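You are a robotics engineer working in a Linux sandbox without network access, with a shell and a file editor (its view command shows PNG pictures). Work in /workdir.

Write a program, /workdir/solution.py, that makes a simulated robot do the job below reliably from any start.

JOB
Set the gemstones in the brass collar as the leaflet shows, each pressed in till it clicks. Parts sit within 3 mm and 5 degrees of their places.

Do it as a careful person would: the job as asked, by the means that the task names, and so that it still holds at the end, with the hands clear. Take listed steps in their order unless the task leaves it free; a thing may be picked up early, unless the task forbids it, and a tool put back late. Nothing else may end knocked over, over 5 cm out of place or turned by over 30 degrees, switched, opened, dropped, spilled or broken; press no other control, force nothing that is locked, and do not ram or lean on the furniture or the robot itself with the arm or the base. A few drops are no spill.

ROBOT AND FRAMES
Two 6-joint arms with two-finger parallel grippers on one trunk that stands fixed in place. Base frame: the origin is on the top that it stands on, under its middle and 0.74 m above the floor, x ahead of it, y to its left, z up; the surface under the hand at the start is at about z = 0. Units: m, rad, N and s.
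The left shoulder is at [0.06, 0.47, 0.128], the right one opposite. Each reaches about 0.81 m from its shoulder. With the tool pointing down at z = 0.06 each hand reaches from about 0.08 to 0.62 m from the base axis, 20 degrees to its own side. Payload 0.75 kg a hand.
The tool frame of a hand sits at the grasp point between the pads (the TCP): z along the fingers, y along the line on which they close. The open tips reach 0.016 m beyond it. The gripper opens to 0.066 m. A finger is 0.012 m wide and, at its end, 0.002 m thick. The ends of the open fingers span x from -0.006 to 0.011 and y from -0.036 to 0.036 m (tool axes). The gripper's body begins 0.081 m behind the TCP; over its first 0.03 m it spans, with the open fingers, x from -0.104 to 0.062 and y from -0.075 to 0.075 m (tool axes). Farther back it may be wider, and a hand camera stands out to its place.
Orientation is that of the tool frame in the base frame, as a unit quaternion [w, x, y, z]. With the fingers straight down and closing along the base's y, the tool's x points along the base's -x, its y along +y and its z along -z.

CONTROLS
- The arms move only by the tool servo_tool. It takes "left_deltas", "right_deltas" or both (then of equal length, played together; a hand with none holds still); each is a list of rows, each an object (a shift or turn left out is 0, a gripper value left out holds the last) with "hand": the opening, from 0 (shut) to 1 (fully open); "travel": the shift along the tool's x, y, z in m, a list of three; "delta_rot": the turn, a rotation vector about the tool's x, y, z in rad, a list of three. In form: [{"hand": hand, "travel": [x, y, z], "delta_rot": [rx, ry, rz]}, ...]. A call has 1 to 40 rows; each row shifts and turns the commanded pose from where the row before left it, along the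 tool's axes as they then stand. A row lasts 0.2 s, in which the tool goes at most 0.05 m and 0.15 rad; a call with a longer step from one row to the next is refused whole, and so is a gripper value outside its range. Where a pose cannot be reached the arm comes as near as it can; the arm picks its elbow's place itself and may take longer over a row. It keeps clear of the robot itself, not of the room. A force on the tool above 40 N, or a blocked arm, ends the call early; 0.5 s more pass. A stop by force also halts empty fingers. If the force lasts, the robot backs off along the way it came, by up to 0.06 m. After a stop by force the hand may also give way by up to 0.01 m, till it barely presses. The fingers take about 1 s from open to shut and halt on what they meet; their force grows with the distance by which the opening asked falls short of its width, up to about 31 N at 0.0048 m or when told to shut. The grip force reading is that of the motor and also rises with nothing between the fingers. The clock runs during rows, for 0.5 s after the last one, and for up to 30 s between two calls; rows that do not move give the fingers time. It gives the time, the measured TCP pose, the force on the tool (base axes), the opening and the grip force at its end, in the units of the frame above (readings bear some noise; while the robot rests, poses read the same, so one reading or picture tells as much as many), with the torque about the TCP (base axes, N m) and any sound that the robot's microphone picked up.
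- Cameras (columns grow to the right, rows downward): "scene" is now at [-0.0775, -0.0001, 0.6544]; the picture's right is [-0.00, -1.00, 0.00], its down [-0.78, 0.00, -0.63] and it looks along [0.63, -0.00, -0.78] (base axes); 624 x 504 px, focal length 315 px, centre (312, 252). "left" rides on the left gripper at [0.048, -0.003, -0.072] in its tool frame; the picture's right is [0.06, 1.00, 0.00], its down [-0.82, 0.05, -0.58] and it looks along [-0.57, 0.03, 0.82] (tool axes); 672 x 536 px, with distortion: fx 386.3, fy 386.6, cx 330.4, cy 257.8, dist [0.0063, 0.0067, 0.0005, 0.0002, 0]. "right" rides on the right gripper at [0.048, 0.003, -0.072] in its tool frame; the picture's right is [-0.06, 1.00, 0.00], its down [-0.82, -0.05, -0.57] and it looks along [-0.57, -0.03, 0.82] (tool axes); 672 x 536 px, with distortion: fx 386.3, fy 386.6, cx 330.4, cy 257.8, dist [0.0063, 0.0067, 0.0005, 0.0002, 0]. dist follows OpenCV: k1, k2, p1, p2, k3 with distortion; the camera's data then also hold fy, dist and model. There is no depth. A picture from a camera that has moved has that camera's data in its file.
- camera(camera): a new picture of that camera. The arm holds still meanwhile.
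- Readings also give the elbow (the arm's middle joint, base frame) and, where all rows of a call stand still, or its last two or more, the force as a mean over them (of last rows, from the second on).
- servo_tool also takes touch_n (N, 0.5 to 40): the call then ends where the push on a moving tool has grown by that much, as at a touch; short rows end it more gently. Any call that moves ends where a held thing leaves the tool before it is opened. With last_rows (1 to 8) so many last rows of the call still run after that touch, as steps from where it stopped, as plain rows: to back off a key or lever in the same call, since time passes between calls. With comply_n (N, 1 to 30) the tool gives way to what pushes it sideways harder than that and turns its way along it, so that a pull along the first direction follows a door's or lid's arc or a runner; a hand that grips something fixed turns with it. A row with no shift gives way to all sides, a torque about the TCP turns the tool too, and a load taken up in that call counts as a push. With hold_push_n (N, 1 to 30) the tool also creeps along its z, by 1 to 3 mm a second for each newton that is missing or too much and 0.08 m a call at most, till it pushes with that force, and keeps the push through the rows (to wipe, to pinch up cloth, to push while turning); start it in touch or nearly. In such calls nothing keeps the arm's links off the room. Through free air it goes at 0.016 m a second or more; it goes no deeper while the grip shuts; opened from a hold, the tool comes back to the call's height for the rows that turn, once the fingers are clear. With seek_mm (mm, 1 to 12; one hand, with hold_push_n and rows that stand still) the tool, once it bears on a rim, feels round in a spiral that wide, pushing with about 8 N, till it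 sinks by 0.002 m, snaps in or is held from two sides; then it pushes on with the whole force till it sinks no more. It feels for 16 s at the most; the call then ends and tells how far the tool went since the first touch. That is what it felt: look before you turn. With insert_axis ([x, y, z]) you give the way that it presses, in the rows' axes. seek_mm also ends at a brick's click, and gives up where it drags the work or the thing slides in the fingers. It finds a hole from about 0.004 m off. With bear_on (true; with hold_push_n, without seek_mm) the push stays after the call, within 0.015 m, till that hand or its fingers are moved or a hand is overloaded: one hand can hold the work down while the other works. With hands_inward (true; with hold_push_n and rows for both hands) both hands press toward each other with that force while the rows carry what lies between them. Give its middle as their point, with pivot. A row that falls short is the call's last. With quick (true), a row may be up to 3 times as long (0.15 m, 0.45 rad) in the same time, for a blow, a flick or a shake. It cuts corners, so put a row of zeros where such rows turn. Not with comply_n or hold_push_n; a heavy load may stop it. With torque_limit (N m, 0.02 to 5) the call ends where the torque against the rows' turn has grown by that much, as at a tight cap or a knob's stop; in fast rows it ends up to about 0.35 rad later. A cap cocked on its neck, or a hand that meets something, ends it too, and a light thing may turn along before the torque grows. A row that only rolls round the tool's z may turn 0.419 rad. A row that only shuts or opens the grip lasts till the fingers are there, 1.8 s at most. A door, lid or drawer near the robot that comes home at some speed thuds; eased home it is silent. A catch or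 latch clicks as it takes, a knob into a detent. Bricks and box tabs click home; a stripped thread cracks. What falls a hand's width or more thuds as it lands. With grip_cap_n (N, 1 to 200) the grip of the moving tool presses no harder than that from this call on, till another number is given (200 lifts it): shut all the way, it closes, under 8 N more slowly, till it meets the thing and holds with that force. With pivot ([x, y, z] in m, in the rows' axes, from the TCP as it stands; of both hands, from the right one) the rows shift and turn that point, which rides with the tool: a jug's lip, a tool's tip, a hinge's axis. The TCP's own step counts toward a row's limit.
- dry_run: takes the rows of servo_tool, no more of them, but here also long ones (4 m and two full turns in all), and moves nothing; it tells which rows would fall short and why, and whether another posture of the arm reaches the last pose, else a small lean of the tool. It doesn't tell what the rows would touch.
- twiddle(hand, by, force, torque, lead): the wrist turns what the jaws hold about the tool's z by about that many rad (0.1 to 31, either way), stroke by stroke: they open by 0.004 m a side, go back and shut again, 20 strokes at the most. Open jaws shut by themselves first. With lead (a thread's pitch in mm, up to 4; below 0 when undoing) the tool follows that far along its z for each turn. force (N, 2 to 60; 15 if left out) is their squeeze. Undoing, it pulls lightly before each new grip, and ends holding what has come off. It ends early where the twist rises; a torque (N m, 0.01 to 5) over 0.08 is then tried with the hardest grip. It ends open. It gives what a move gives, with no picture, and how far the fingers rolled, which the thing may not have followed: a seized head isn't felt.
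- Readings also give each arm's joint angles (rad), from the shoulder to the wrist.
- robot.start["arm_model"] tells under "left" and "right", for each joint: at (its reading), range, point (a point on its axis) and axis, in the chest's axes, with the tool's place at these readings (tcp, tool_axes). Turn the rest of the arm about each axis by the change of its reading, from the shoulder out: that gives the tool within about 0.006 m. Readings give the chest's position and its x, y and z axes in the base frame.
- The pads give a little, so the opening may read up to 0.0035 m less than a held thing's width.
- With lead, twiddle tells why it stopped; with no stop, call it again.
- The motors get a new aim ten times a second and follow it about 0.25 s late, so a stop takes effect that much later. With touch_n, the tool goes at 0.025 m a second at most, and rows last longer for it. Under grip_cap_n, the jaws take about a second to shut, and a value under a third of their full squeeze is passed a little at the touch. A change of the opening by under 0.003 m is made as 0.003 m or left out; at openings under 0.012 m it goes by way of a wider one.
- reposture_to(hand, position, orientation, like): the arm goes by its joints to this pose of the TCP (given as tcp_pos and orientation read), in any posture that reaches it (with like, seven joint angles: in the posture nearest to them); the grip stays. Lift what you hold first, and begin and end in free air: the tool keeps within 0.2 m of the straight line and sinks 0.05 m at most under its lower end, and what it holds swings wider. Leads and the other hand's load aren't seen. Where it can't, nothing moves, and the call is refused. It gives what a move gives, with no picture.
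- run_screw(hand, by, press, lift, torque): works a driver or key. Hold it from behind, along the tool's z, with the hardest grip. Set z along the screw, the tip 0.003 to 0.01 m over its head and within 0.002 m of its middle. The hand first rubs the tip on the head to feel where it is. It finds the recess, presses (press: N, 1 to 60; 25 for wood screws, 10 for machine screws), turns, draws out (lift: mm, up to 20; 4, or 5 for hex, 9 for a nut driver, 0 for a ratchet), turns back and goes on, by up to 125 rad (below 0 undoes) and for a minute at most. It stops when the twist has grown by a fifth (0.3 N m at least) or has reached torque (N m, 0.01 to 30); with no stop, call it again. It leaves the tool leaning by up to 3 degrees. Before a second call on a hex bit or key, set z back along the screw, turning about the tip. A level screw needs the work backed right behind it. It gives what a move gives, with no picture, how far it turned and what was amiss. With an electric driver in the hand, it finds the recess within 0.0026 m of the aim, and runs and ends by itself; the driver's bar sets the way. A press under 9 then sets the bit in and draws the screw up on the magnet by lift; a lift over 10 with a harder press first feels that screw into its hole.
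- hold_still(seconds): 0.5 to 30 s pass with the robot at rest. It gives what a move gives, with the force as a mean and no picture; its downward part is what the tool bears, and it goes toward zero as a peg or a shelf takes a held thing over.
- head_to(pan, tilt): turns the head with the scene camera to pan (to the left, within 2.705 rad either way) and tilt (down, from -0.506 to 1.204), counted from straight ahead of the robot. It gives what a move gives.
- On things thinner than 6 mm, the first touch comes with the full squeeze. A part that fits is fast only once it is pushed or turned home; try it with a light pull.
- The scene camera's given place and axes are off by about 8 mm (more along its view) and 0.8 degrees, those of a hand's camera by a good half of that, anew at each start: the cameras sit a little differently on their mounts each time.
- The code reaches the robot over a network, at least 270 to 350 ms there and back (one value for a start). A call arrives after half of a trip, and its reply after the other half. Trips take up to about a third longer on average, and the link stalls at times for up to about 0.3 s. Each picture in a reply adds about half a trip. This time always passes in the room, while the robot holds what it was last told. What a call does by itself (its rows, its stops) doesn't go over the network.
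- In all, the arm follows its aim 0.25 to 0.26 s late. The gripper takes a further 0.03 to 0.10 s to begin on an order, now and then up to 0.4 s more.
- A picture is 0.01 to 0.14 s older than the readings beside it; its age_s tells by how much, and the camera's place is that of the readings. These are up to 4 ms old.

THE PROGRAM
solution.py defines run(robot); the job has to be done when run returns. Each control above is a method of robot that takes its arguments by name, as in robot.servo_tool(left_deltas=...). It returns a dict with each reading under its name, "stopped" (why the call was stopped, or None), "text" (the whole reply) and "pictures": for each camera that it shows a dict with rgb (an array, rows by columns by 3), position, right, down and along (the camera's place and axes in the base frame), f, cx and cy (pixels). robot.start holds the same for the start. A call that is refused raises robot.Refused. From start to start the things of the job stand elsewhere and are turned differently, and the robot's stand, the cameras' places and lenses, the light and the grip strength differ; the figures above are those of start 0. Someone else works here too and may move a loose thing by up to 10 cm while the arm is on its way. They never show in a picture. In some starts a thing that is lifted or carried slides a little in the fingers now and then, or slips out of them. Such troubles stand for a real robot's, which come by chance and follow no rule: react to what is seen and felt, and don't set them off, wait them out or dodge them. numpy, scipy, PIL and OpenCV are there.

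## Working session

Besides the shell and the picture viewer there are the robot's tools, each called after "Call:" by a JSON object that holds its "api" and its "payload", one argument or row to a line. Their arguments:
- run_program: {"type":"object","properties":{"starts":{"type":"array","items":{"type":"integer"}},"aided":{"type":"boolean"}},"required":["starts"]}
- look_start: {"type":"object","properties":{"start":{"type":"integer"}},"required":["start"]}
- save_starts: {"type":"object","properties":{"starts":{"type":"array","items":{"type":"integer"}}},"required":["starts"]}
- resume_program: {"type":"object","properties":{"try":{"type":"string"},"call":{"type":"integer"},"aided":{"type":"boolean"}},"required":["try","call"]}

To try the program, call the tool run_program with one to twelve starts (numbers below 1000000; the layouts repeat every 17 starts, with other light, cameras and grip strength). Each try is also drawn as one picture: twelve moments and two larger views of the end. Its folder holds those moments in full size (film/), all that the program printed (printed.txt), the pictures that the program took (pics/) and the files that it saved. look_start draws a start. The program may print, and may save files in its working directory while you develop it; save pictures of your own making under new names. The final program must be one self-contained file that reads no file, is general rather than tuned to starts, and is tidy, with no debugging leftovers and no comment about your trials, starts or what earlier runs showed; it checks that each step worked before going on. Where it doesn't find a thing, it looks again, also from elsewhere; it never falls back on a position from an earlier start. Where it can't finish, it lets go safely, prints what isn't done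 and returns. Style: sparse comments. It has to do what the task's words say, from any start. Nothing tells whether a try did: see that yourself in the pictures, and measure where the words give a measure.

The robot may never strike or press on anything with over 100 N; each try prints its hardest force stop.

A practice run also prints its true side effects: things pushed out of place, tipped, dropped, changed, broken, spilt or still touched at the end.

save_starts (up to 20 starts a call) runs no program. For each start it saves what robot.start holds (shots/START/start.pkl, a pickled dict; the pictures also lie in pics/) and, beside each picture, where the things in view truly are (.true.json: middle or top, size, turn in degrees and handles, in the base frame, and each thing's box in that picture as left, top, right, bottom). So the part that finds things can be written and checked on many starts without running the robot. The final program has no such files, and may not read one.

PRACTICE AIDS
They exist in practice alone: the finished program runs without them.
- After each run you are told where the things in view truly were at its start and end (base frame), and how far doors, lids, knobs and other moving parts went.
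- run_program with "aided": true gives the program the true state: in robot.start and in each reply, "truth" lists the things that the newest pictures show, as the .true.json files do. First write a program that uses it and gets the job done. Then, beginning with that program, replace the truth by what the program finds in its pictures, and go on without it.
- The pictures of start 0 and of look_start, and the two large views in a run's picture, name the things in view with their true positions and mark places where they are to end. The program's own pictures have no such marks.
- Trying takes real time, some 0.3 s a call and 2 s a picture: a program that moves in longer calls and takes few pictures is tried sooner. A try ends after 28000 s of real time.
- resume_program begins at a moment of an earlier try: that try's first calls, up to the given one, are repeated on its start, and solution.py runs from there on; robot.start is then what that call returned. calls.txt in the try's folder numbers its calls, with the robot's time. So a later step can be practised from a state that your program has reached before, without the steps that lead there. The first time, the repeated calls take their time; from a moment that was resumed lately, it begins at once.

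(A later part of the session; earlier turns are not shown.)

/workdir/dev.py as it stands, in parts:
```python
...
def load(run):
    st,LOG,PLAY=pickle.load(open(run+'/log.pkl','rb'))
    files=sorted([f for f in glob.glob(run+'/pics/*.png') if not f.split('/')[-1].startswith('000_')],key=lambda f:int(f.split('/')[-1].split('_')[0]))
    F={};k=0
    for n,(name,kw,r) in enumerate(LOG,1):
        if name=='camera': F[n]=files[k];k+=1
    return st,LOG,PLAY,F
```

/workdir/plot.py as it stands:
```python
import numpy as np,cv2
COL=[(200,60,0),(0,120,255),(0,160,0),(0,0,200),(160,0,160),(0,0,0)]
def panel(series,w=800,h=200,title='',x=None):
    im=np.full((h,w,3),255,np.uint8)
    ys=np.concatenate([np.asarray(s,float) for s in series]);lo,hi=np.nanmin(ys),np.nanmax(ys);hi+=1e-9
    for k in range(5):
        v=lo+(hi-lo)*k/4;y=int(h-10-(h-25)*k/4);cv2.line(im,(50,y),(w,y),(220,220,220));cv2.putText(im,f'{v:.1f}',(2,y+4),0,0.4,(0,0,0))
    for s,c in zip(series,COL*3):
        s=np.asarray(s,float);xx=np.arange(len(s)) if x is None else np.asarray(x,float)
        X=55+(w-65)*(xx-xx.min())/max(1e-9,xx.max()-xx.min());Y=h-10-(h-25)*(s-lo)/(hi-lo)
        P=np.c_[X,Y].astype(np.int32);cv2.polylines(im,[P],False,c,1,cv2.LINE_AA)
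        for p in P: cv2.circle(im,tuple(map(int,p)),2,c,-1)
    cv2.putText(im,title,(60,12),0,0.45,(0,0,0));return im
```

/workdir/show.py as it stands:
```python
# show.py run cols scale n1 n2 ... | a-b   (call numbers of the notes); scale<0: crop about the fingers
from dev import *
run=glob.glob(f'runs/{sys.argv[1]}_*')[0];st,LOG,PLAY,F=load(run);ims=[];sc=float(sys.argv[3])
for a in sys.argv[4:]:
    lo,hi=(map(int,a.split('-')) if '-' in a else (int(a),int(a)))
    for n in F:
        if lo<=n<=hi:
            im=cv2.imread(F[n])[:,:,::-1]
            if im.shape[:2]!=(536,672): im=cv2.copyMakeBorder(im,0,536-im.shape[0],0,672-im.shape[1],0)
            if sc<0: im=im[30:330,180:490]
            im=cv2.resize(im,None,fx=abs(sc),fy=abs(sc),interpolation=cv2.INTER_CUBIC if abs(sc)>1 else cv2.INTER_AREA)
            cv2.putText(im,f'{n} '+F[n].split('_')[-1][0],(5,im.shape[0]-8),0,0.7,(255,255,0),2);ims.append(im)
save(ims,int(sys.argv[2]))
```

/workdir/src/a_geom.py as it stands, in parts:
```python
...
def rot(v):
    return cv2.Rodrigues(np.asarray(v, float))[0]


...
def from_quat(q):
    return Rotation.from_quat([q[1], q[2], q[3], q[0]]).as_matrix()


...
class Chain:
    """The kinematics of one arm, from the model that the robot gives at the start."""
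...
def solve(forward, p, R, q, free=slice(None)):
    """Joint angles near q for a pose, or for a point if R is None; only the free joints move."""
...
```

```bash
cd /workdir && sed -n '/ 119 SET/,/ 146 /p' runs/013_start5/notes.txt | cut -c1-200; sed -n '/ 212 SET/,/ 232 /p' runs/013_start5/notes.txt | cut -c1-200
```

```text
 119 SET 6 red True seat [201.31, 10.12, 21.2]
 119 PICK left blue [311.17, 242.03, 5.0]
 120       l tip [195.62, 14.96, 55.72] lag [3, 21, 32, -1, -19, 3] F [-1.3, 7.6, -3.1] w 36.4 0.1
 120    move err [-2.06, 2.83, -6.28]
 121       l tip [308.64, 245.33, 58.08] lag [1, 13, 25, -4, -13, 2] F [5.2, -4.2, 1.2] w 39.4 0.1
 121    move err [-2.53, 3.3, -3.92]
 122   search blue score 0.98 outline 0.93 off [1.55, -1.44, -1.72]
 122   see_stone True shift [1.19, -1.1, -0.27] at [312.44, 240.86, 4.97]
 123       l tip [310.7, 243.93, 25.88] lag [0, 11, 20, -6, -10, 7] F [2.2, -0.4, -0.8] w 39.4 0.1
 123    move err [-1.74, 3.07, -1.8]
 124   search blue score 0.98 outline 0.93 off [0.42, -0.39, -0.7]
 124   see_stone True shift [0.16, -0.14, -0.11] at [312.6, 240.71, 4.96]
 125       l tip [310.5, 243.59, 11.39] lag [-1, 14, 19, -1, -8, 2] F [1.8, -1.4, 0.2] w 39.4 0.0
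 125    move err [-2.1, 2.88, -2.37]
 126       l tip [311.9, 240.67, 9.34] lag [3, 17, 12, -2, -9, 7] F [5.7, -5.3, -0.7] w 39.4 0.0
 126    aim True at [-0.7, -0.04, -0.42]
 126    lower True dz -0.42
 127       l tip [311.4, 240.98, 8.93] lag [1, 16, 7, 0, -1, 0] F [6.5, -6.9, 2.1] w 39.4 0.0
 128       l tip [311.18, 241.37, 7.83] lag [1, 15, 13, -1, -10, 0] F [6.2, -6.8, 3.2] w 21.7 33.8
 128 PICKED [-1.44, 0.0, 18.9]
 128 SETTING left 8 blue
 129       l tip [307.16, 244.62, 59.13] lag [1, 8, 27, 1, -11, -2] F [-3.8, 3.9, -4.4] w 21.7 33.0
 129    move err [-4.02, 3.25, -2.87]
 130       l tip [219.33, 65.8, 59.14] lag [3, 14, 28, -1, -8, 3] F [-1.7, 4.1, -2.6] w 21.7 33.0
 130    move err [-2.32, 3.99, -2.86]
 131   search blue score 1.0 outline 0.94 off [0.49, 0.01, -1.17]
 131   see_held [-1.44, 0.0, 18.9] -> [-1.4, 0.0, 18.61]
 131   see_collar True (112, 0.93) shift [0.06, -0.16, -0.02] collar [261.3, 9.47, -10.53, 0.59]
 132       l tip [219.77, 63.0, 33.7] lag [5, 16, 23, -4, -15, 7] F [3.7, -8.6, 1.7] w 21.7 33.4
 132    move err [-1.83, 1.19, -2.0]
 133   search blue score 0.99 outline 0.97 off [0.34, -0.02, -0.44]
 133   see_held [-1.4, 0.0, 18.61] -> [-1.26, -0.02, 18.55]
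 133   see_collar True (107, 0.91) shift [-0.07, 0.21, -0.11] collar [261.26, 9.52, -10.28, 0.57]
 134       l tip [219.34, 62.74, 30.65] lag [5, 11, 22, -2, -13, 7] F [3.8, -8.1, 2.8] w 21.7 33.7
 134    move err [-2.13, 1.0, 0.04]
 135   search blue score 0.99 outline 0.92 off [0.24, -0.02, -0.51]
 135   see_held [-1.26, -0.02, 18.55] -> [-1.23, -0.04, 18.44]
 135   see_collar True (104, 0.9) shift [0.0, 0.03, -0.09] collar [261.25, 9.51, -9.85, 0.59]
 136       l tip [220.83, 62.79, 27.03] lag [3, 21, 21, -4, -15, 1] F [3.7, -10.5, 1.6] w 21.7 33.1
 137       l tip [221.69, 62.91, 25.9] lag [2, 20, 13, -6, -13, 4] F [2.7, -6.2, 0.7] w 21.7 32.9
 137    aim True at [0.18, 0.43, -0.64]
 138       l tip [221.59, 62.66, 25.87] lag [2, -9, 10, -4, -5, 3] F [2.3, -4.8, 16.8] w 21.7 33.0
 138    lower False dz 4.33
 139       l tip [221.62, 62.52, 25.87] lag [3, -14, 13, -5, -10, 5] F [-4.0, 10.8, 12.0] w 21.7 32.6
 139 LAND blue 8 off [0.12, 0.79] before [0.3, 1.22, -0.64] landed [0.21, 0.97, -0.67] stirred [0.25, 0.82, -0.66] [-4.0, 10.8, 12.0] False
 140       l tip [218.36, 64.55, 27.76] lag [5, 15, 27, -2, -12, 3] F [-0.2, -3.9, 0.4] w 21.7 33.4
 140    move err [-3.09, 2.9, -2.77]
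 141   search blue score 0.99 outline 0.92 off [0.16, 0.02, -0.26]
 141   see_held [-1.23, -0.04, 18.44] -> [-1.19, -0.03, 18.39]
 141   see_collar True (102, 0.9) shift [0.33, -0.34, 0.08] collar [260.92, 10.09, -3.47, 0.61]
 142       l tip [221.32, 61.44, 25.92] lag [3, 18, 19, -6, -17, 5] F [5.1, -9.2, 2.1] w 21.7 32.5
 142    aim True at [0.19, 0.17, -0.57]
 143       l tip [221.0, 61.2, 25.89] lag [3, -8, 10, -3, -4, 6] F [1.8, -6.0, 16.0] w 21.7 32.9
 143    lower False dz 4.39
 144       l tip [221.04, 60.48, 26.01] lag [3, -13, 10, -2, -8, 6] F [-0.6, 5.8, 12.4] w 21.7 33.1
 144 LAND blue 8 off [0.43, -0.71] before [0.62, -0.55, -0.57] landed [0.3, -0.79, -0.61] stirred [0.35, -1.52, -0.49] [-0.6, 5.8, 12.4] False
 145       l tip [218.95, 64.93, 27.43] lag [3, 16, 27, -4, -14, 1] F [-0.3, 3.9, -0.6] w 21.7 33.1
 145    move err [-1.8, 3.0, -3.07]
 146   search blue score 0.99 outline 0.92 off [-0.02, -0.0, 0.06]
 212 SET 8 blue True seat [218.49, 58.96, 21.48]
 212 PICK left green [253.66, 237.43, 5.0]
 213       l tip [214.7, 63.12, 55.18] lag [2, 21, 32, -3, -22, 1] F [1.8, -3.0, -0.3] w 31.4 0.0
 213    move err [-1.3, 3.22, -6.82]
 214       l tip [249.63, 239.67, 56.73] lag [8, 12, 28, -3, -20, 10] F [-2.8, 3.0, -3.0] w 35.4 0.0
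 214    move err [-4.03, 2.24, -5.27]
 215   search green score 0.92 outline 0.93 off [0.91, -1.36, -2.0]
 215   see_stone True shift [0.49, -0.89, -0.23] at [254.26, 236.44, 4.97]
 216       l tip [252.06, 239.61, 20.74] lag [1, 17, 25, -3, -22, 5] F [0.7, -1.1, -0.1] w 35.4 0.1
 216    move err [-2.2, 3.17, -5.73]
 217   search green score 0.92 outline 0.9 off [0.39, -0.48, -0.67]
 217   see_stone True shift [0.14, -0.17, -0.07] at [254.41, 236.28, 4.96]
 218       l tip [254.19, 237.15, 10.45] lag [0, 16, 17, -3, -21, 5] F [2.3, -1.8, 0.4] w 35.4 0.1
 218    move err [-0.22, 0.87, -3.31]
 219       l tip [253.74, 236.89, 6.89] lag [5, 15, 19, -5, -24, 14] F [4.5, -5.1, 2.4] w 35.4 0.1
 219    aim True at [-0.67, 0.61, -2.87]
 219    lower True dz -2.87
 220       l tip [253.69, 236.95, 6.48] lag [0, 15, 6, 0, -3, 0] F [4.4, -3.6, 15.1] w 35.4 0.1
 221       l tip [252.08, 234.66, 6.65] lag [7, 13, 8, 4, -9, 4] F [3.8, -8.1, 9.9] w 17.8 33.0
 221 PICKED [-0.22, 0.0, 17.7]
 221 SETTING left 12 green
 222       l tip [248.88, 238.25, 53.92] lag [5, 17, 33, -7, -28, 10] F [-0.6, 1.8, -2.5] w 17.8 33.6
 222    move err [-3.2, 3.59, -8.08]
 223       l tip [306.17, 81.16, 56.29] lag [5, 19, 32, -6, -19, 5] F [-2.5, 4.7, -2.8] w 17.8 32.8
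 223    move err [-2.72, 2.47, -5.71]
 224   search green score 0.98 outline 0.86 off [-1.22, -0.1, 1.92]
 224   see_held [-0.22, 0.0, 17.7] -> [-0.64, -0.09, 18.08]
 224   see_collar True (59, 0.94) shift [-0.49, 0.02, -0.43] collar [261.11, 9.44, 25.85, 0.88]
 225       l tip [308.09, 80.9, 32.46] lag [1, 16, 28, -2, -17, 2] F [2.6, -5.1, 0.5] w 17.8 32.8
 225    move err [-1.33, 2.28, -3.0]
 226   search green score 0.95 outline 0.92 off [0.08, 0.12, -0.5]
 226   see_held [-0.64, -0.09, 18.08] -> [-0.73, 0.02, 17.9]
 226   see_collar True (70, 0.96) shift [-0.18, 0.1, -0.31] collar [261.15, 9.48, 26.57, 0.89]
 227       l tip [308.83, 81.18, 27.3] lag [0, 15, 30, -2, -21, -1] F [2.5, -1.7, -0.4] w 17.8 33.0
 227    move err [-0.7, 2.4, -3.0]
 228   search green score 0.96 outline 0.88 off [-0.08, -0.06, 0.35]
 228   see_held [-0.73, 0.02, 17.9] -> [-0.69, -0.03, 18.01]
 228   see_collar True (70, 0.96) shift [-0.1, 0.13, -0.28] collar [261.22, 9.44, 27.08, 0.89]
 229       l tip [310.78, 79.44, 25.11] lag [2, 18, 22, -6, -20, 2] F [5.0, -5.2, 1.1] w 17.8 32.7
 229    aim True at [0.06, 0.34, -1.31]
 230       l tip [310.95, 79.11, 25.02] lag [2, -9, 16, -4, -13, 6] F [4.9, -8.5, 16.6] w 17.8 32.5
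 230    lower False dz 3.6
 231       l tip [310.87, 78.64, 25.15] lag [2, -14, 17, -2, -19, -2] F [-2.0, 5.3, 12.2] w 17.8 33.4
 231 LAND green 12 off [1.25, 0.36] before [1.32, 0.69, -1.31] landed [1.5, 0.35, -1.4] stirred [1.42, -0.12, -1.27] [-2.0, 5.3, 12.2] False
 232       l tip [309.59, 79.81, 26.02] lag [2, 22, 24, -7, -22, 9] F [-2.2, 6.8, -3.9] w 17.8 33.0
```

```bash
cd /workdir && cat src/d_arm.py | sed -n 50,175p; python3 show.py 013 6 -0.75 213-357
```

```text
        return p, R @ self.mount[1]

    def look(self):
        view = View(self.robot.camera(camera=self.side)['pictures'][self.side])
        R = view.R @ self.given_mount[1].T
        view.q = solve(self.chain.forward, view.p - R @ self.given_mount[0], R, self.q)
        view.p, view.R = self.camera(view.q)
        hide_fingers(view, self.width, self.mount)
        return view

    def band(self, q):
        """By how much each joint is past its command while it rises, and while it falls."""
        reach = np.linalg.norm((self.chain.forward(q)[0] - self.shoulder)[:2])
        return (np.array([-2, 22 * reach - 6, 30 * reach - 13, -2, -2, -4]) / 1000,
                np.array([3, 70 * reach + 8, 15 * reach + 6, 2, 4, 4]) / 1000)

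    def at_rest(self):
        """The command that keeps the arm where it is."""
        return self.q - np.mean(self.band(self.q), 0)

    def anchor(self):
        """Ties the robot's commanded pose to a known one, close to where the arm is."""
        command = self.at_rest()
        p, R, _ = self.chain.forward(command)
        self.read(self.robot.reposture_to(hand=self.side, position=p.tolist(), orientation=to_quat(R),
                                          like=np.insert(command, 2, 0).tolist()))
        self.command, self.anchored = command, True

    def servo(self, rows, **options):
        before = self.q
        reply = self.robot.servo_tool(**{self.side + '_deltas': rows}, **options)
        self.read(reply)
        self.model.drift(self.side, self.q - before)
        done = not reply['stopped'] and 'out of reach' not in self.text
        if options or not done:
            self.command, self.anchored = self.at_rest(), False
        return done

    def send(self, commands, opening=None):
        """Plays joint commands as rows, and tells whether all of them ran."""
        rows = []
        p, R, _ = self.chain.forward(self.command)
        for a, b in zip([self.command] + commands, commands):
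            count = int(np.abs(b - a).max() / 0.13) + 1
            for k in range(1, count + 1):
                to, axes, _ = self.chain.forward(a + (b - a) * k / count)
                rows.append({'travel': (R.T @ (to - p)).tolist(), 'delta_rot': log_rot(R.T @ axes).tolist()})
                p, R = to, axes
        if opening is not None:
            rows[0]['hand'] = float(np.clip(opening / FULL_OPEN, 0, 1))
        self.command = commands[-1]
        return all(self.servo(rows[k:k + 40]) for k in range(0, len(rows), 40))

    def follow(self, path, opening=None):
        """Moves the joints along a path, leading each by the band in which it sticks."""
        command, at, commands = self.command, self.q, []
        for q in path:
            rising, falling = self.band(q)
            way = np.sign(q - at) * (np.abs(q - at) > 0.0003)
            command = np.where(way > 0, q - rising, np.where(way < 0, q - falling, command))
            at = np.where(way != 0, q, at)
            commands.append(command)
        return self.send(commands + [command, command, at - np.mean(self.band(at), 0)], opening)

    def move(self, p, R=None, point=FINGERTIPS, opening=None, speed=0.025):
        """Takes a point of the hand to p along a straight line."""
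        forward = lambda q: self.hand(q, point)
        start, axes, _ = forward(self.q)
        goal = self.joints_for(p, axes if R is None else R, point)
        turn = np.linalg.norm((goal - self.q)[[0, 5]], 1)
        count = int(np.clip(1.3 * max(np.linalg.norm(p - start) / speed, turn / 0.1), 2, 36))
        times = np.arange(1, count + 1) / count
        path = []
        for share in times - 0.3 * np.sin(2 * np.pi * times) / (2 * np.pi):
            near = self.q + share * (goal - self.q)
            path.append(solve(forward, start + share * (p - start), forward(near)[1], near))
        return self.follow(path, opening)

    def landing(self, p, point):
        """The joints at which the point is at p, if only the shoulder and the wrist move."""
        return solve(lambda q: self.hand(q, point), p, None, self.q, [1, 3, 4])

    def aim(self, p, point, tolerance):
        """Turns the wrist till lowering the shoulder alone brings the point to p."""
        bias = np.zeros(6)
        for _ in range(10):
            goal = self.landing(p, point)
            way = (goal - self.q) * self.WRIST
            misses = np.abs(way) * np.linalg.norm(self.hand(self.q, point)[2][:3], axis=0)
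            if np.linalg.norm(misses) < tolerance:
                return True
            turning = misses > tolerance / 2
            command = self.at_rest() + way * turning + bias
            shake = 0.008 * np.sign(way) * turning
            self.send([command + k * shake for k in (2, -1, 0.5, 0)])
            bias += 0.3 * (goal - self.q) * turning
        return False

    def lower(self, z, point, tries=3):
        """Lowers the point to height z by the shoulder alone."""
        for extra in range(tries):
            p, _, J = self.hand(self.q, point)
            if p[2] < z + 0.0005:
                return True
            edge = self.at_rest()
            edge[1] = self.q[1] - self.band(self.q)[0][1] + 0.002 * extra
            way = np.eye(6)[1] * (z - p[2]) / J[2, 1]
            count = int((p[2] - z) / 0.003) + 1
            self.send([edge + way * k / count for k in range(count + 1)])
        return self.where(point)[2] < z + 0.0005

    def bearing(self, force, point):
        """The change of command that makes a point of the hand push straight down with about that force."""
        return -force * self.hand(self.q, point)[2][2] / self.STIFFNESS

    def press(self, forces):
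        """Presses harder step by step, till the click is heard."""
        for force in forces:
            done = self.servo([{'travel': [0, 0, 0]}] * 10, hold_push_n=force)
            if self.clicked or not done:
                break
        return self.clicked

    def grip(self, opening):
        self.send([self.at_rest()])
        self.send([self.command] * 3, opening)
```

View /workdir/tmp/a.png

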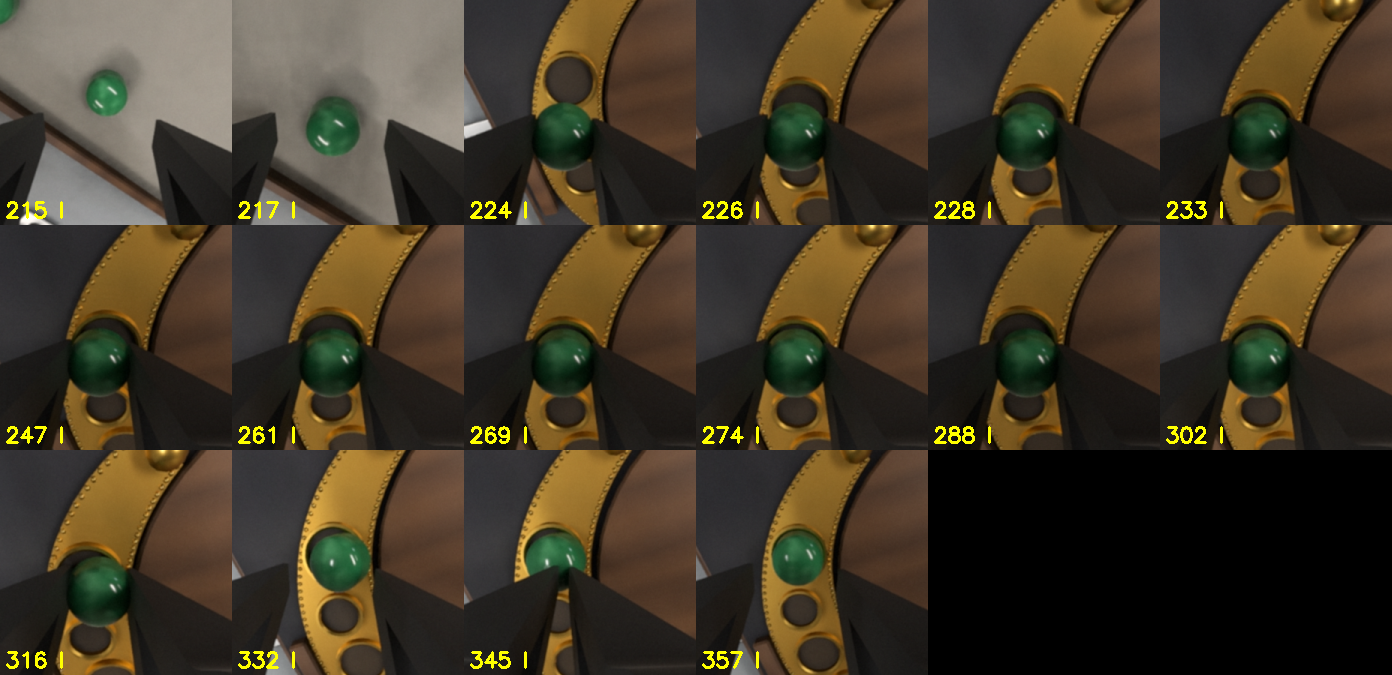

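```bash
cd /workdir && cat > an12.py <<'EOF'
from dev import *
from plot import panel
run=glob.glob(f'runs/{sys.argv[1]}_*')[0]
st,LOG,PLAY,F=load(run)
P=[p for p in PLAY if p[1]==sys.argv[2] and int(sys.argv[3])<=p[0]<=int(sys.argv[4])]
N=[p[0] for p in P];L=np.array([p[4]-p[5] for p in P])*1000
Fz=[LOG[n-1][2][sys.argv[2]+'_force'][2] for n in N]
ims=[panel([L[:,j]],1400,170,f'j{j} calls {N[0]}..{N[-1]}',N) for j in (0,1,2,3,4)]+[panel([Fz],1400,170,'Fz',N)]
cv2.imwrite('tmp/a.png',np.vstack(ims))
EOF
python3 an12.py 013 left 20 460; sed -n '/ 45 PICKED/,/ 119 SET/p' runs/013_start5/notes.txt | grep " tip " | cut -c1-130
```

```text
  46       l tip [252.21, 291.82, 60.9] lag [0, 16, 4, 1, 0, -2] F [3.8, -4.0, -2.2] w 26.6 32.9
  47       l tip [200.57, 8.53, 61.13] lag [4, 21, 14, 1, -3, 3] F [-3.7, 12.6, -4.4] w 26.6 33.1
  49       l tip [201.43, 7.0, 38.28] lag [4, 22, 6, -2, 1, 6] F [0.5, -2.9, 0.2] w 26.6 33.2
  51       l tip [201.67, 7.59, 32.42] lag [3, 21, 10, -2, -3, 6] F [2.7, -6.5, 2.2] w 26.6 33.0
  53       l tip [200.72, 6.16, 32.3] lag [1, 23, 8, -2, -1, 3] F [2.9, -5.8, 0.2] w 26.6 33.3
  54       l tip [200.4, 6.32, 28.63] lag [1, -6, 7, 0, 0, 0] F [-1.7, 7.3, 9.4] w 26.6 33.1
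  55       l tip [200.66, 5.9, 27.56] lag [1, -5, 0, 1, 1, 4] F [2.3, -10.7, 16.0] w 26.6 33.0
  56       l tip [202.03, 10.14, 28.81] lag [2, 25, 17, -6, -4, 3] F [-0.7, 3.3, -1.3] w 26.6 33.0
  58       l tip [203.23, 8.88, 28.85] lag [2, 23, 8, -3, -3, 2] F [3.0, -12.0, 2.1] w 26.6 33.1
  59       l tip [202.69, 9.73, 28.76] lag [1, 23, 8, 0, 0, -1] F [0.7, -1.9, -1.3] w 26.6 32.9
  60       l tip [202.86, 9.57, 26.4] lag [0, -3, 8, 0, -3, 1] F [0.6, -1.6, 7.2] w 26.6 33.8
  61       l tip [202.91, 8.76, 25.6] lag [1, -3, 4, -1, -5, 2] F [1.8, -8.0, 14.1] w 26.6 33.1
  62       l tip [201.9, 8.22, 29.56] lag [1, 31, 4, -2, 4, 0] F [0.1, -1.3, -1.8] w 26.6 32.9
  64       l tip [201.82, 8.44, 29.82] lag [1, 23, 8, -2, -1, 2] F [-1.3, 5.2, -1.5] w 26.6 32.5
  65       l tip [201.71, 8.6, 26.07] lag [1, -2, 7, 0, -1, 0] F [-1.3, 2.7, 8.3] w 26.6 33.3
  66       l tip [202.78, 9.03, 25.76] lag [-2, -5, 6, -1, -4, 2] F [-1.8, 9.6, 8.3] w 26.6 33.6
  67       l tip [202.25, 9.71, 27.92] lag [0, 28, 12, -2, -2, -3] F [2.6, -8.5, -0.8] w 26.6 33.1
  69       l tip [203.43, 6.42, 27.73] lag [0, 23, 8, -1, -7, 0] F [0.8, -3.8, 1.6] w 26.6 33.1
  70       l tip [203.4, 7.53, 27.77] lag [1, 23, 8, -2, -5, 0] F [-0.9, 1.2, -2.3] w 26.6 32.9
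  71       l tip [203.52, 7.41, 25.94] lag [1, -3, 8, -1, -2, 0] F [-0.8, 6.2, 6.2] w 26.6 33.1
  72       l tip [203.45, 7.95, 25.69] lag [-1, -5, 6, 0, -3, 2] F [-0.2, 2.6, 8.1] w 26.6 33.7
  73       l tip [201.73, 7.59, 29.19] lag [2, 25, 12, -1, -11, 1] F [2.9, -11.6, -0.3] w 26.6 33.0
  75       l tip [203.02, 7.07, 29.11] lag [0, 22, 10, -3, -3, 4] F [0.6, 0.6, -1.8] w 26.6 33.1
  76       l tip [202.83, 6.9, 26.13] lag [1, -4, 9, 0, -4, 0] F [-1.1, 7.2, 8.8] w 26.6 33.2
  77       l tip [202.28, 8.05, 25.63] lag [3, -6, 8, -5, -1, 5] F [0.1, -1.5, 12.3] w 26.6 32.9
  78       l tip [201.53, 8.47, 28.22] lag [3, 27, 13, -2, -4, 6] F [1.8, -3.9, -1.9] w 26.6 32.8
  80       l tip [203.08, 6.93, 27.77] lag [0, 23, 10, -3, -3, 0] F [2.5, -7.2, 0.8] w 26.6 33.2
  81       l tip [203.1, 6.71, 27.75] lag [1, -7, 8, 0, 0, 0] F [0.3, 0.9, 10.6] w 26.6 32.9
  82       l tip [202.57, 6.91, 25.67] lag [2, -7, 9, -3, -4, 2] F [-1.3, 5.3, 6.9] w 26.6 32.9
  83       l tip [201.43, 8.17, 27.22] lag [2, 29, 11, -2, -7, 6] F [1.8, -8.7, -1.3] w 26.6 32.8
  85       l tip [201.5, 9.5, 25.9] lag [0, 22, 14, -4, -8, 3] F [2.0, -5.0, 0.1] w 26.6 32.7
  86       l tip [201.56, 9.47, 25.92] lag [-1, 23, 7, -5, -4, 2] F [2.4, -8.5, 2.3] w 26.6 32.9
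  87       l tip [201.56, 9.91, 25.44] lag [-2, 23, 10, -4, -7, 3] F [5.7, -16.5, 3.8] w 26.6 32.8
  88       l tip [201.65, 9.94, 25.72] lag [-1, 20, 13, -8, -10, 7] F [5.1, -12.0, 2.5] w 26.6 33.4
  89       l tip [201.56, 9.94, 25.67] lag [-2, 22, 10, -5, -6, 0] F [6.6, -17.7, 5.3] w 26.6 33.3
  90       l tip [201.58, 9.9, 25.79] lag [-1, 23, 8, -8, -5, 4] F [4.8, -11.7, 2.9] w 26.6 32.7
  91       l tip [201.6, 9.91, 25.91] lag [-3, 23, 8, -5, -4, 0] F [5.3, -10.3, 1.8] w 26.6 33.2
  92       l tip [201.49, 9.86, 25.97] lag [-2, 23, 9, -6, -5, 2] F [4.7, -10.2, 2.7] w 26.6 33.0
  93       l tip [201.51, 9.76, 26.0] lag [-2, 23, 8, -6, -5, 3] F [5.0, -11.6, 4.0] w 26.6 32.8
  94       l tip [201.47, 9.71, 26.01] lag [0, 22, 10, -11, -7, 7] F [6.5, -16.4, 5.8] w 26.6 33.5
  95       l tip [201.59, 9.69, 25.99] lag [0, -5, 9, 0, -1, 0] F [-0.3, -2.0, 11.1] w 26.6 32.8
  96       l tip [201.65, 8.92, 25.77] lag [1, -10, 11, -7, -9, 7] F [3.0, -8.2, 16.3] w 26.6 32.9
  97       l tip [200.49, 10.49, 28.21] lag [1, 21, 21, -1, -5, 1] F [-0.2, 0.4, -0.3] w 26.6 33.0
  99       l tip [201.8, 10.37, 25.3] lag [0, -4, 9, -4, -6, 0] F [4.2, -11.9, 15.6] w 26.6 33.0
 100       l tip [201.93, 10.66, 25.3] lag [-1, -8, 10, -7, -9, 7] F [1.2, -2.1, 12.8] w 26.6 32.4
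 101       l tip [201.56, 11.56, 25.78] lag [0, 24, 23, -3, -15, 2] F [4.9, -17.5, 0.3] w 26.6 32.9
 103       l tip [201.68, 10.52, 25.63] lag [2, 19, 15, -4, -9, 8] F [4.5, -11.0, 4.4] w 26.6 32.9
 104       l tip [201.73, 10.47, 25.6] lag [1, -6, 11, -1, -4, 1] F [5.0, -9.8, 14.2] w 26.6 32.9
 105       l tip [201.66, 9.29, 25.51] lag [1, -11, 13, 0, -12, 6] F [2.8, -7.2, 15.3] w 26.6 33.1
 106       l tip [201.7, 9.3, 25.59] lag [1, 23, 8, -2, 1, 2] F [3.8, -11.7, 5.2] w 26.6 32.7
 107       l tip [201.21, 9.36, 25.37] lag [3, 23, 9, -5, 0, 5] F [3.5, -10.2, 2.4] w 35.8 0.0
 108       l tip [199.35, 14.05, 44.91] lag [2, 18, 34, 1, -19, 1] F [-0.5, 4.1, -4.3] w 35.8 0.1
 110       l tip [199.7, 13.51, 42.6] lag [3, 14, 28, -3, -9, 6] F [-1.5, 2.4, -1.1] w 3.4 0.0
 111       l tip [202.26, 9.99, 40.34] lag [1, 22, 17, -6, -10, 6] F [3.6, -8.9, 1.3] w 3.2 0.0
 112       l tip [202.14, 9.46, 39.89] lag [2, -3, 12, -3, -7, 5] F [2.1, -9.4, 14.1] w 3.4 0.0
 114       l tip [202.08, 9.48, 39.96] lag [0, 3, 7, 0, -8, 0] F [4.2, -12.7, 13.8] w 3.4 0.0
 115       l tip [202.14, 10.11, 39.15] lag [1, -6, 9, -4, -12, 2] F [5.3, -12.8, 15.9] w 3.2 0.1
 116       l tip [198.81, 11.21, 46.48] lag [6, 21, 25, -2, -15, 4] F [2.2, -7.0, -1.1] w 3.4 0.1
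 117       l tip [197.52, 11.82, 44.38] lag [3, 23, 15, -1, -6, 4] F [3.8, -11.1, 3.0] w 3.4 0.1
 118       l tip [197.69, 12.07, 44.15] lag [4, 23, 17, -5, -7, 5] F [2.7, -6.9, 1.5] w 36.4 0.0
```

View /workdir/tmp/a.png

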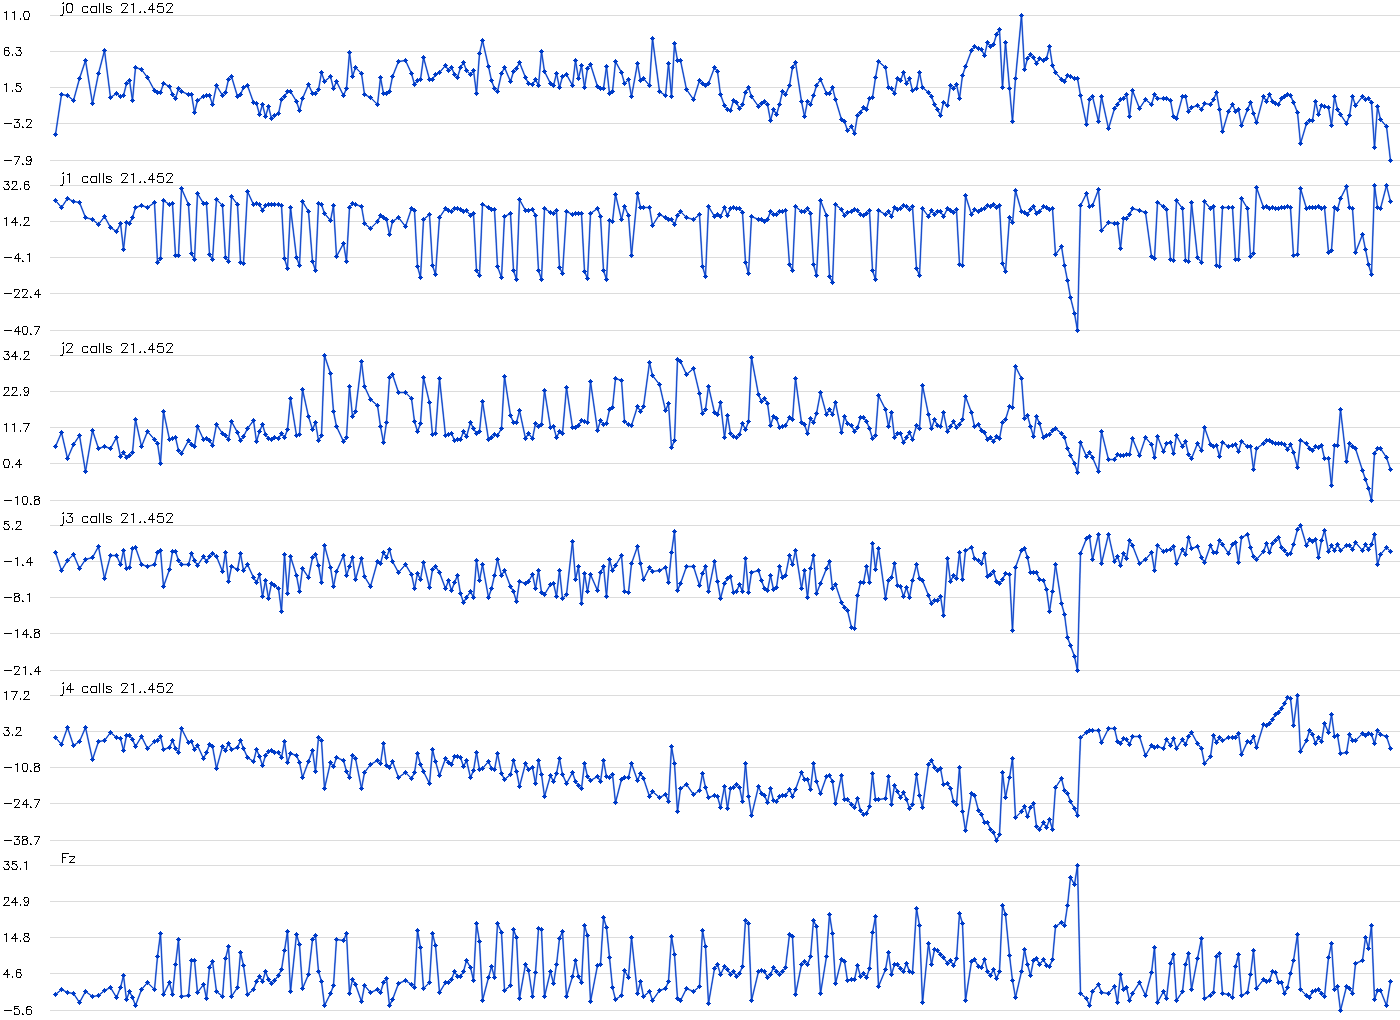

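```bash
cd /workdir && ls runs/013_start5; sed -n 54,56p runs/013_start5/calls.txt | cut -c1-900; cat > an13.py <<'EOF'
from dev import *
st,LOG,PLAY,F=load('runs/013_start5');side='left';ch=Chain(st,side)
PL={p[0]:p for p in PLAY if p[1]==side}
def sim(nt,nr,mode):
    out=[];p=R=None
    for n,(name,kw,r) in enumerate(LOG,1):
        if name=='reposture_to' and kw['hand']==side: p,R=np.array(kw['position']),from_quat(kw['orientation'])
        if name=='servo_tool' and side+'_deltas' in kw and p is not None and n<345:
            for row in kw[side+'_deltas']:
                t,w=np.round(row['travel'],nt),np.round(row['delta_rot'],nr)
                p=p+R@rot(w*mode)@t;R=R@rot(w)
            if n in PL:
                q=PL[n][4];out.append(np.r_[n,(q-solve(ch.forward,p,R,q))*1000])
    return np.array(out)
for a in ((9,9,0),(4,9,0),(4,3,0),(4,4,0),(5,4,0),(9,9,0.5)):
    o=sim(*a);print(a,[o[(o[:,0]>lo)&(o[:,0]<lo+60),1:].mean(0).round(0).astype(int).tolist() for lo in (20,80,140,200,260)])
EOF
python3 an13.py
```

```text
calls.txt
film
film.png
log.pkl
notes.txt
pics
printed.txt
solution.py
54 125.3 s servo_tool
55 131.2 s servo_tool
56 133.1 s servo_tool
(9, 9, 0) [[1, 14, 7, -1, -2, 2], [1, 12, 15, -3, -8, 3], [3, 9, 13, -5, -12, 6], [1, 14, 18, -4, -19, 3], [1, 14, 13, -5, -20, 3]]
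(4, 9, 0) [[1, 15, 2, -1, 3, 1], [-2, 17, -2, -3, 4, 0], [-1, 10, -4, -5, 4, 0], [-2, 14, -5, -3, 3, -2], [-3, 10, -8, -5, 5, -2]]
(4, 3, 0) [[0, 14, 0, 4, 5, 0], [-4, 24, -17, 4, 18, -22], [-5, 13, -15, 3, 14, -34], [-6, 22, -21, 4, 7, -41], [-3, 12, -16, -1, -5, -32]]
(4, 4, 0) [[1, 15, 2, -1, 2, 1], [-2, 17, -2, -3, 3, -2], [-2, 10, -5, -4, 5, -2], [-3, 15, -6, -2, 3, -4], [-3, 11, -9, -4, 6, -4]]
(5, 4, 0) [[1, 14, 7, -1, -2, 2], [1, 13, 14, -3, -8, 2], [3, 10, 11, -5, -11, 4], [1, 15, 16, -3, -18, 1], [0, 14, 11, -4, -18, 1]]
(9, 9, 0.5) [[-42, 51, -46, 0, 13, -42], [-53, 90, -85, -1, 12, -52], [-82, 123, -127, -1, 10, -82], [-92, 175, -169, 2, 3, -94], [-94, 187, -182, 0, 0, -96]]
```

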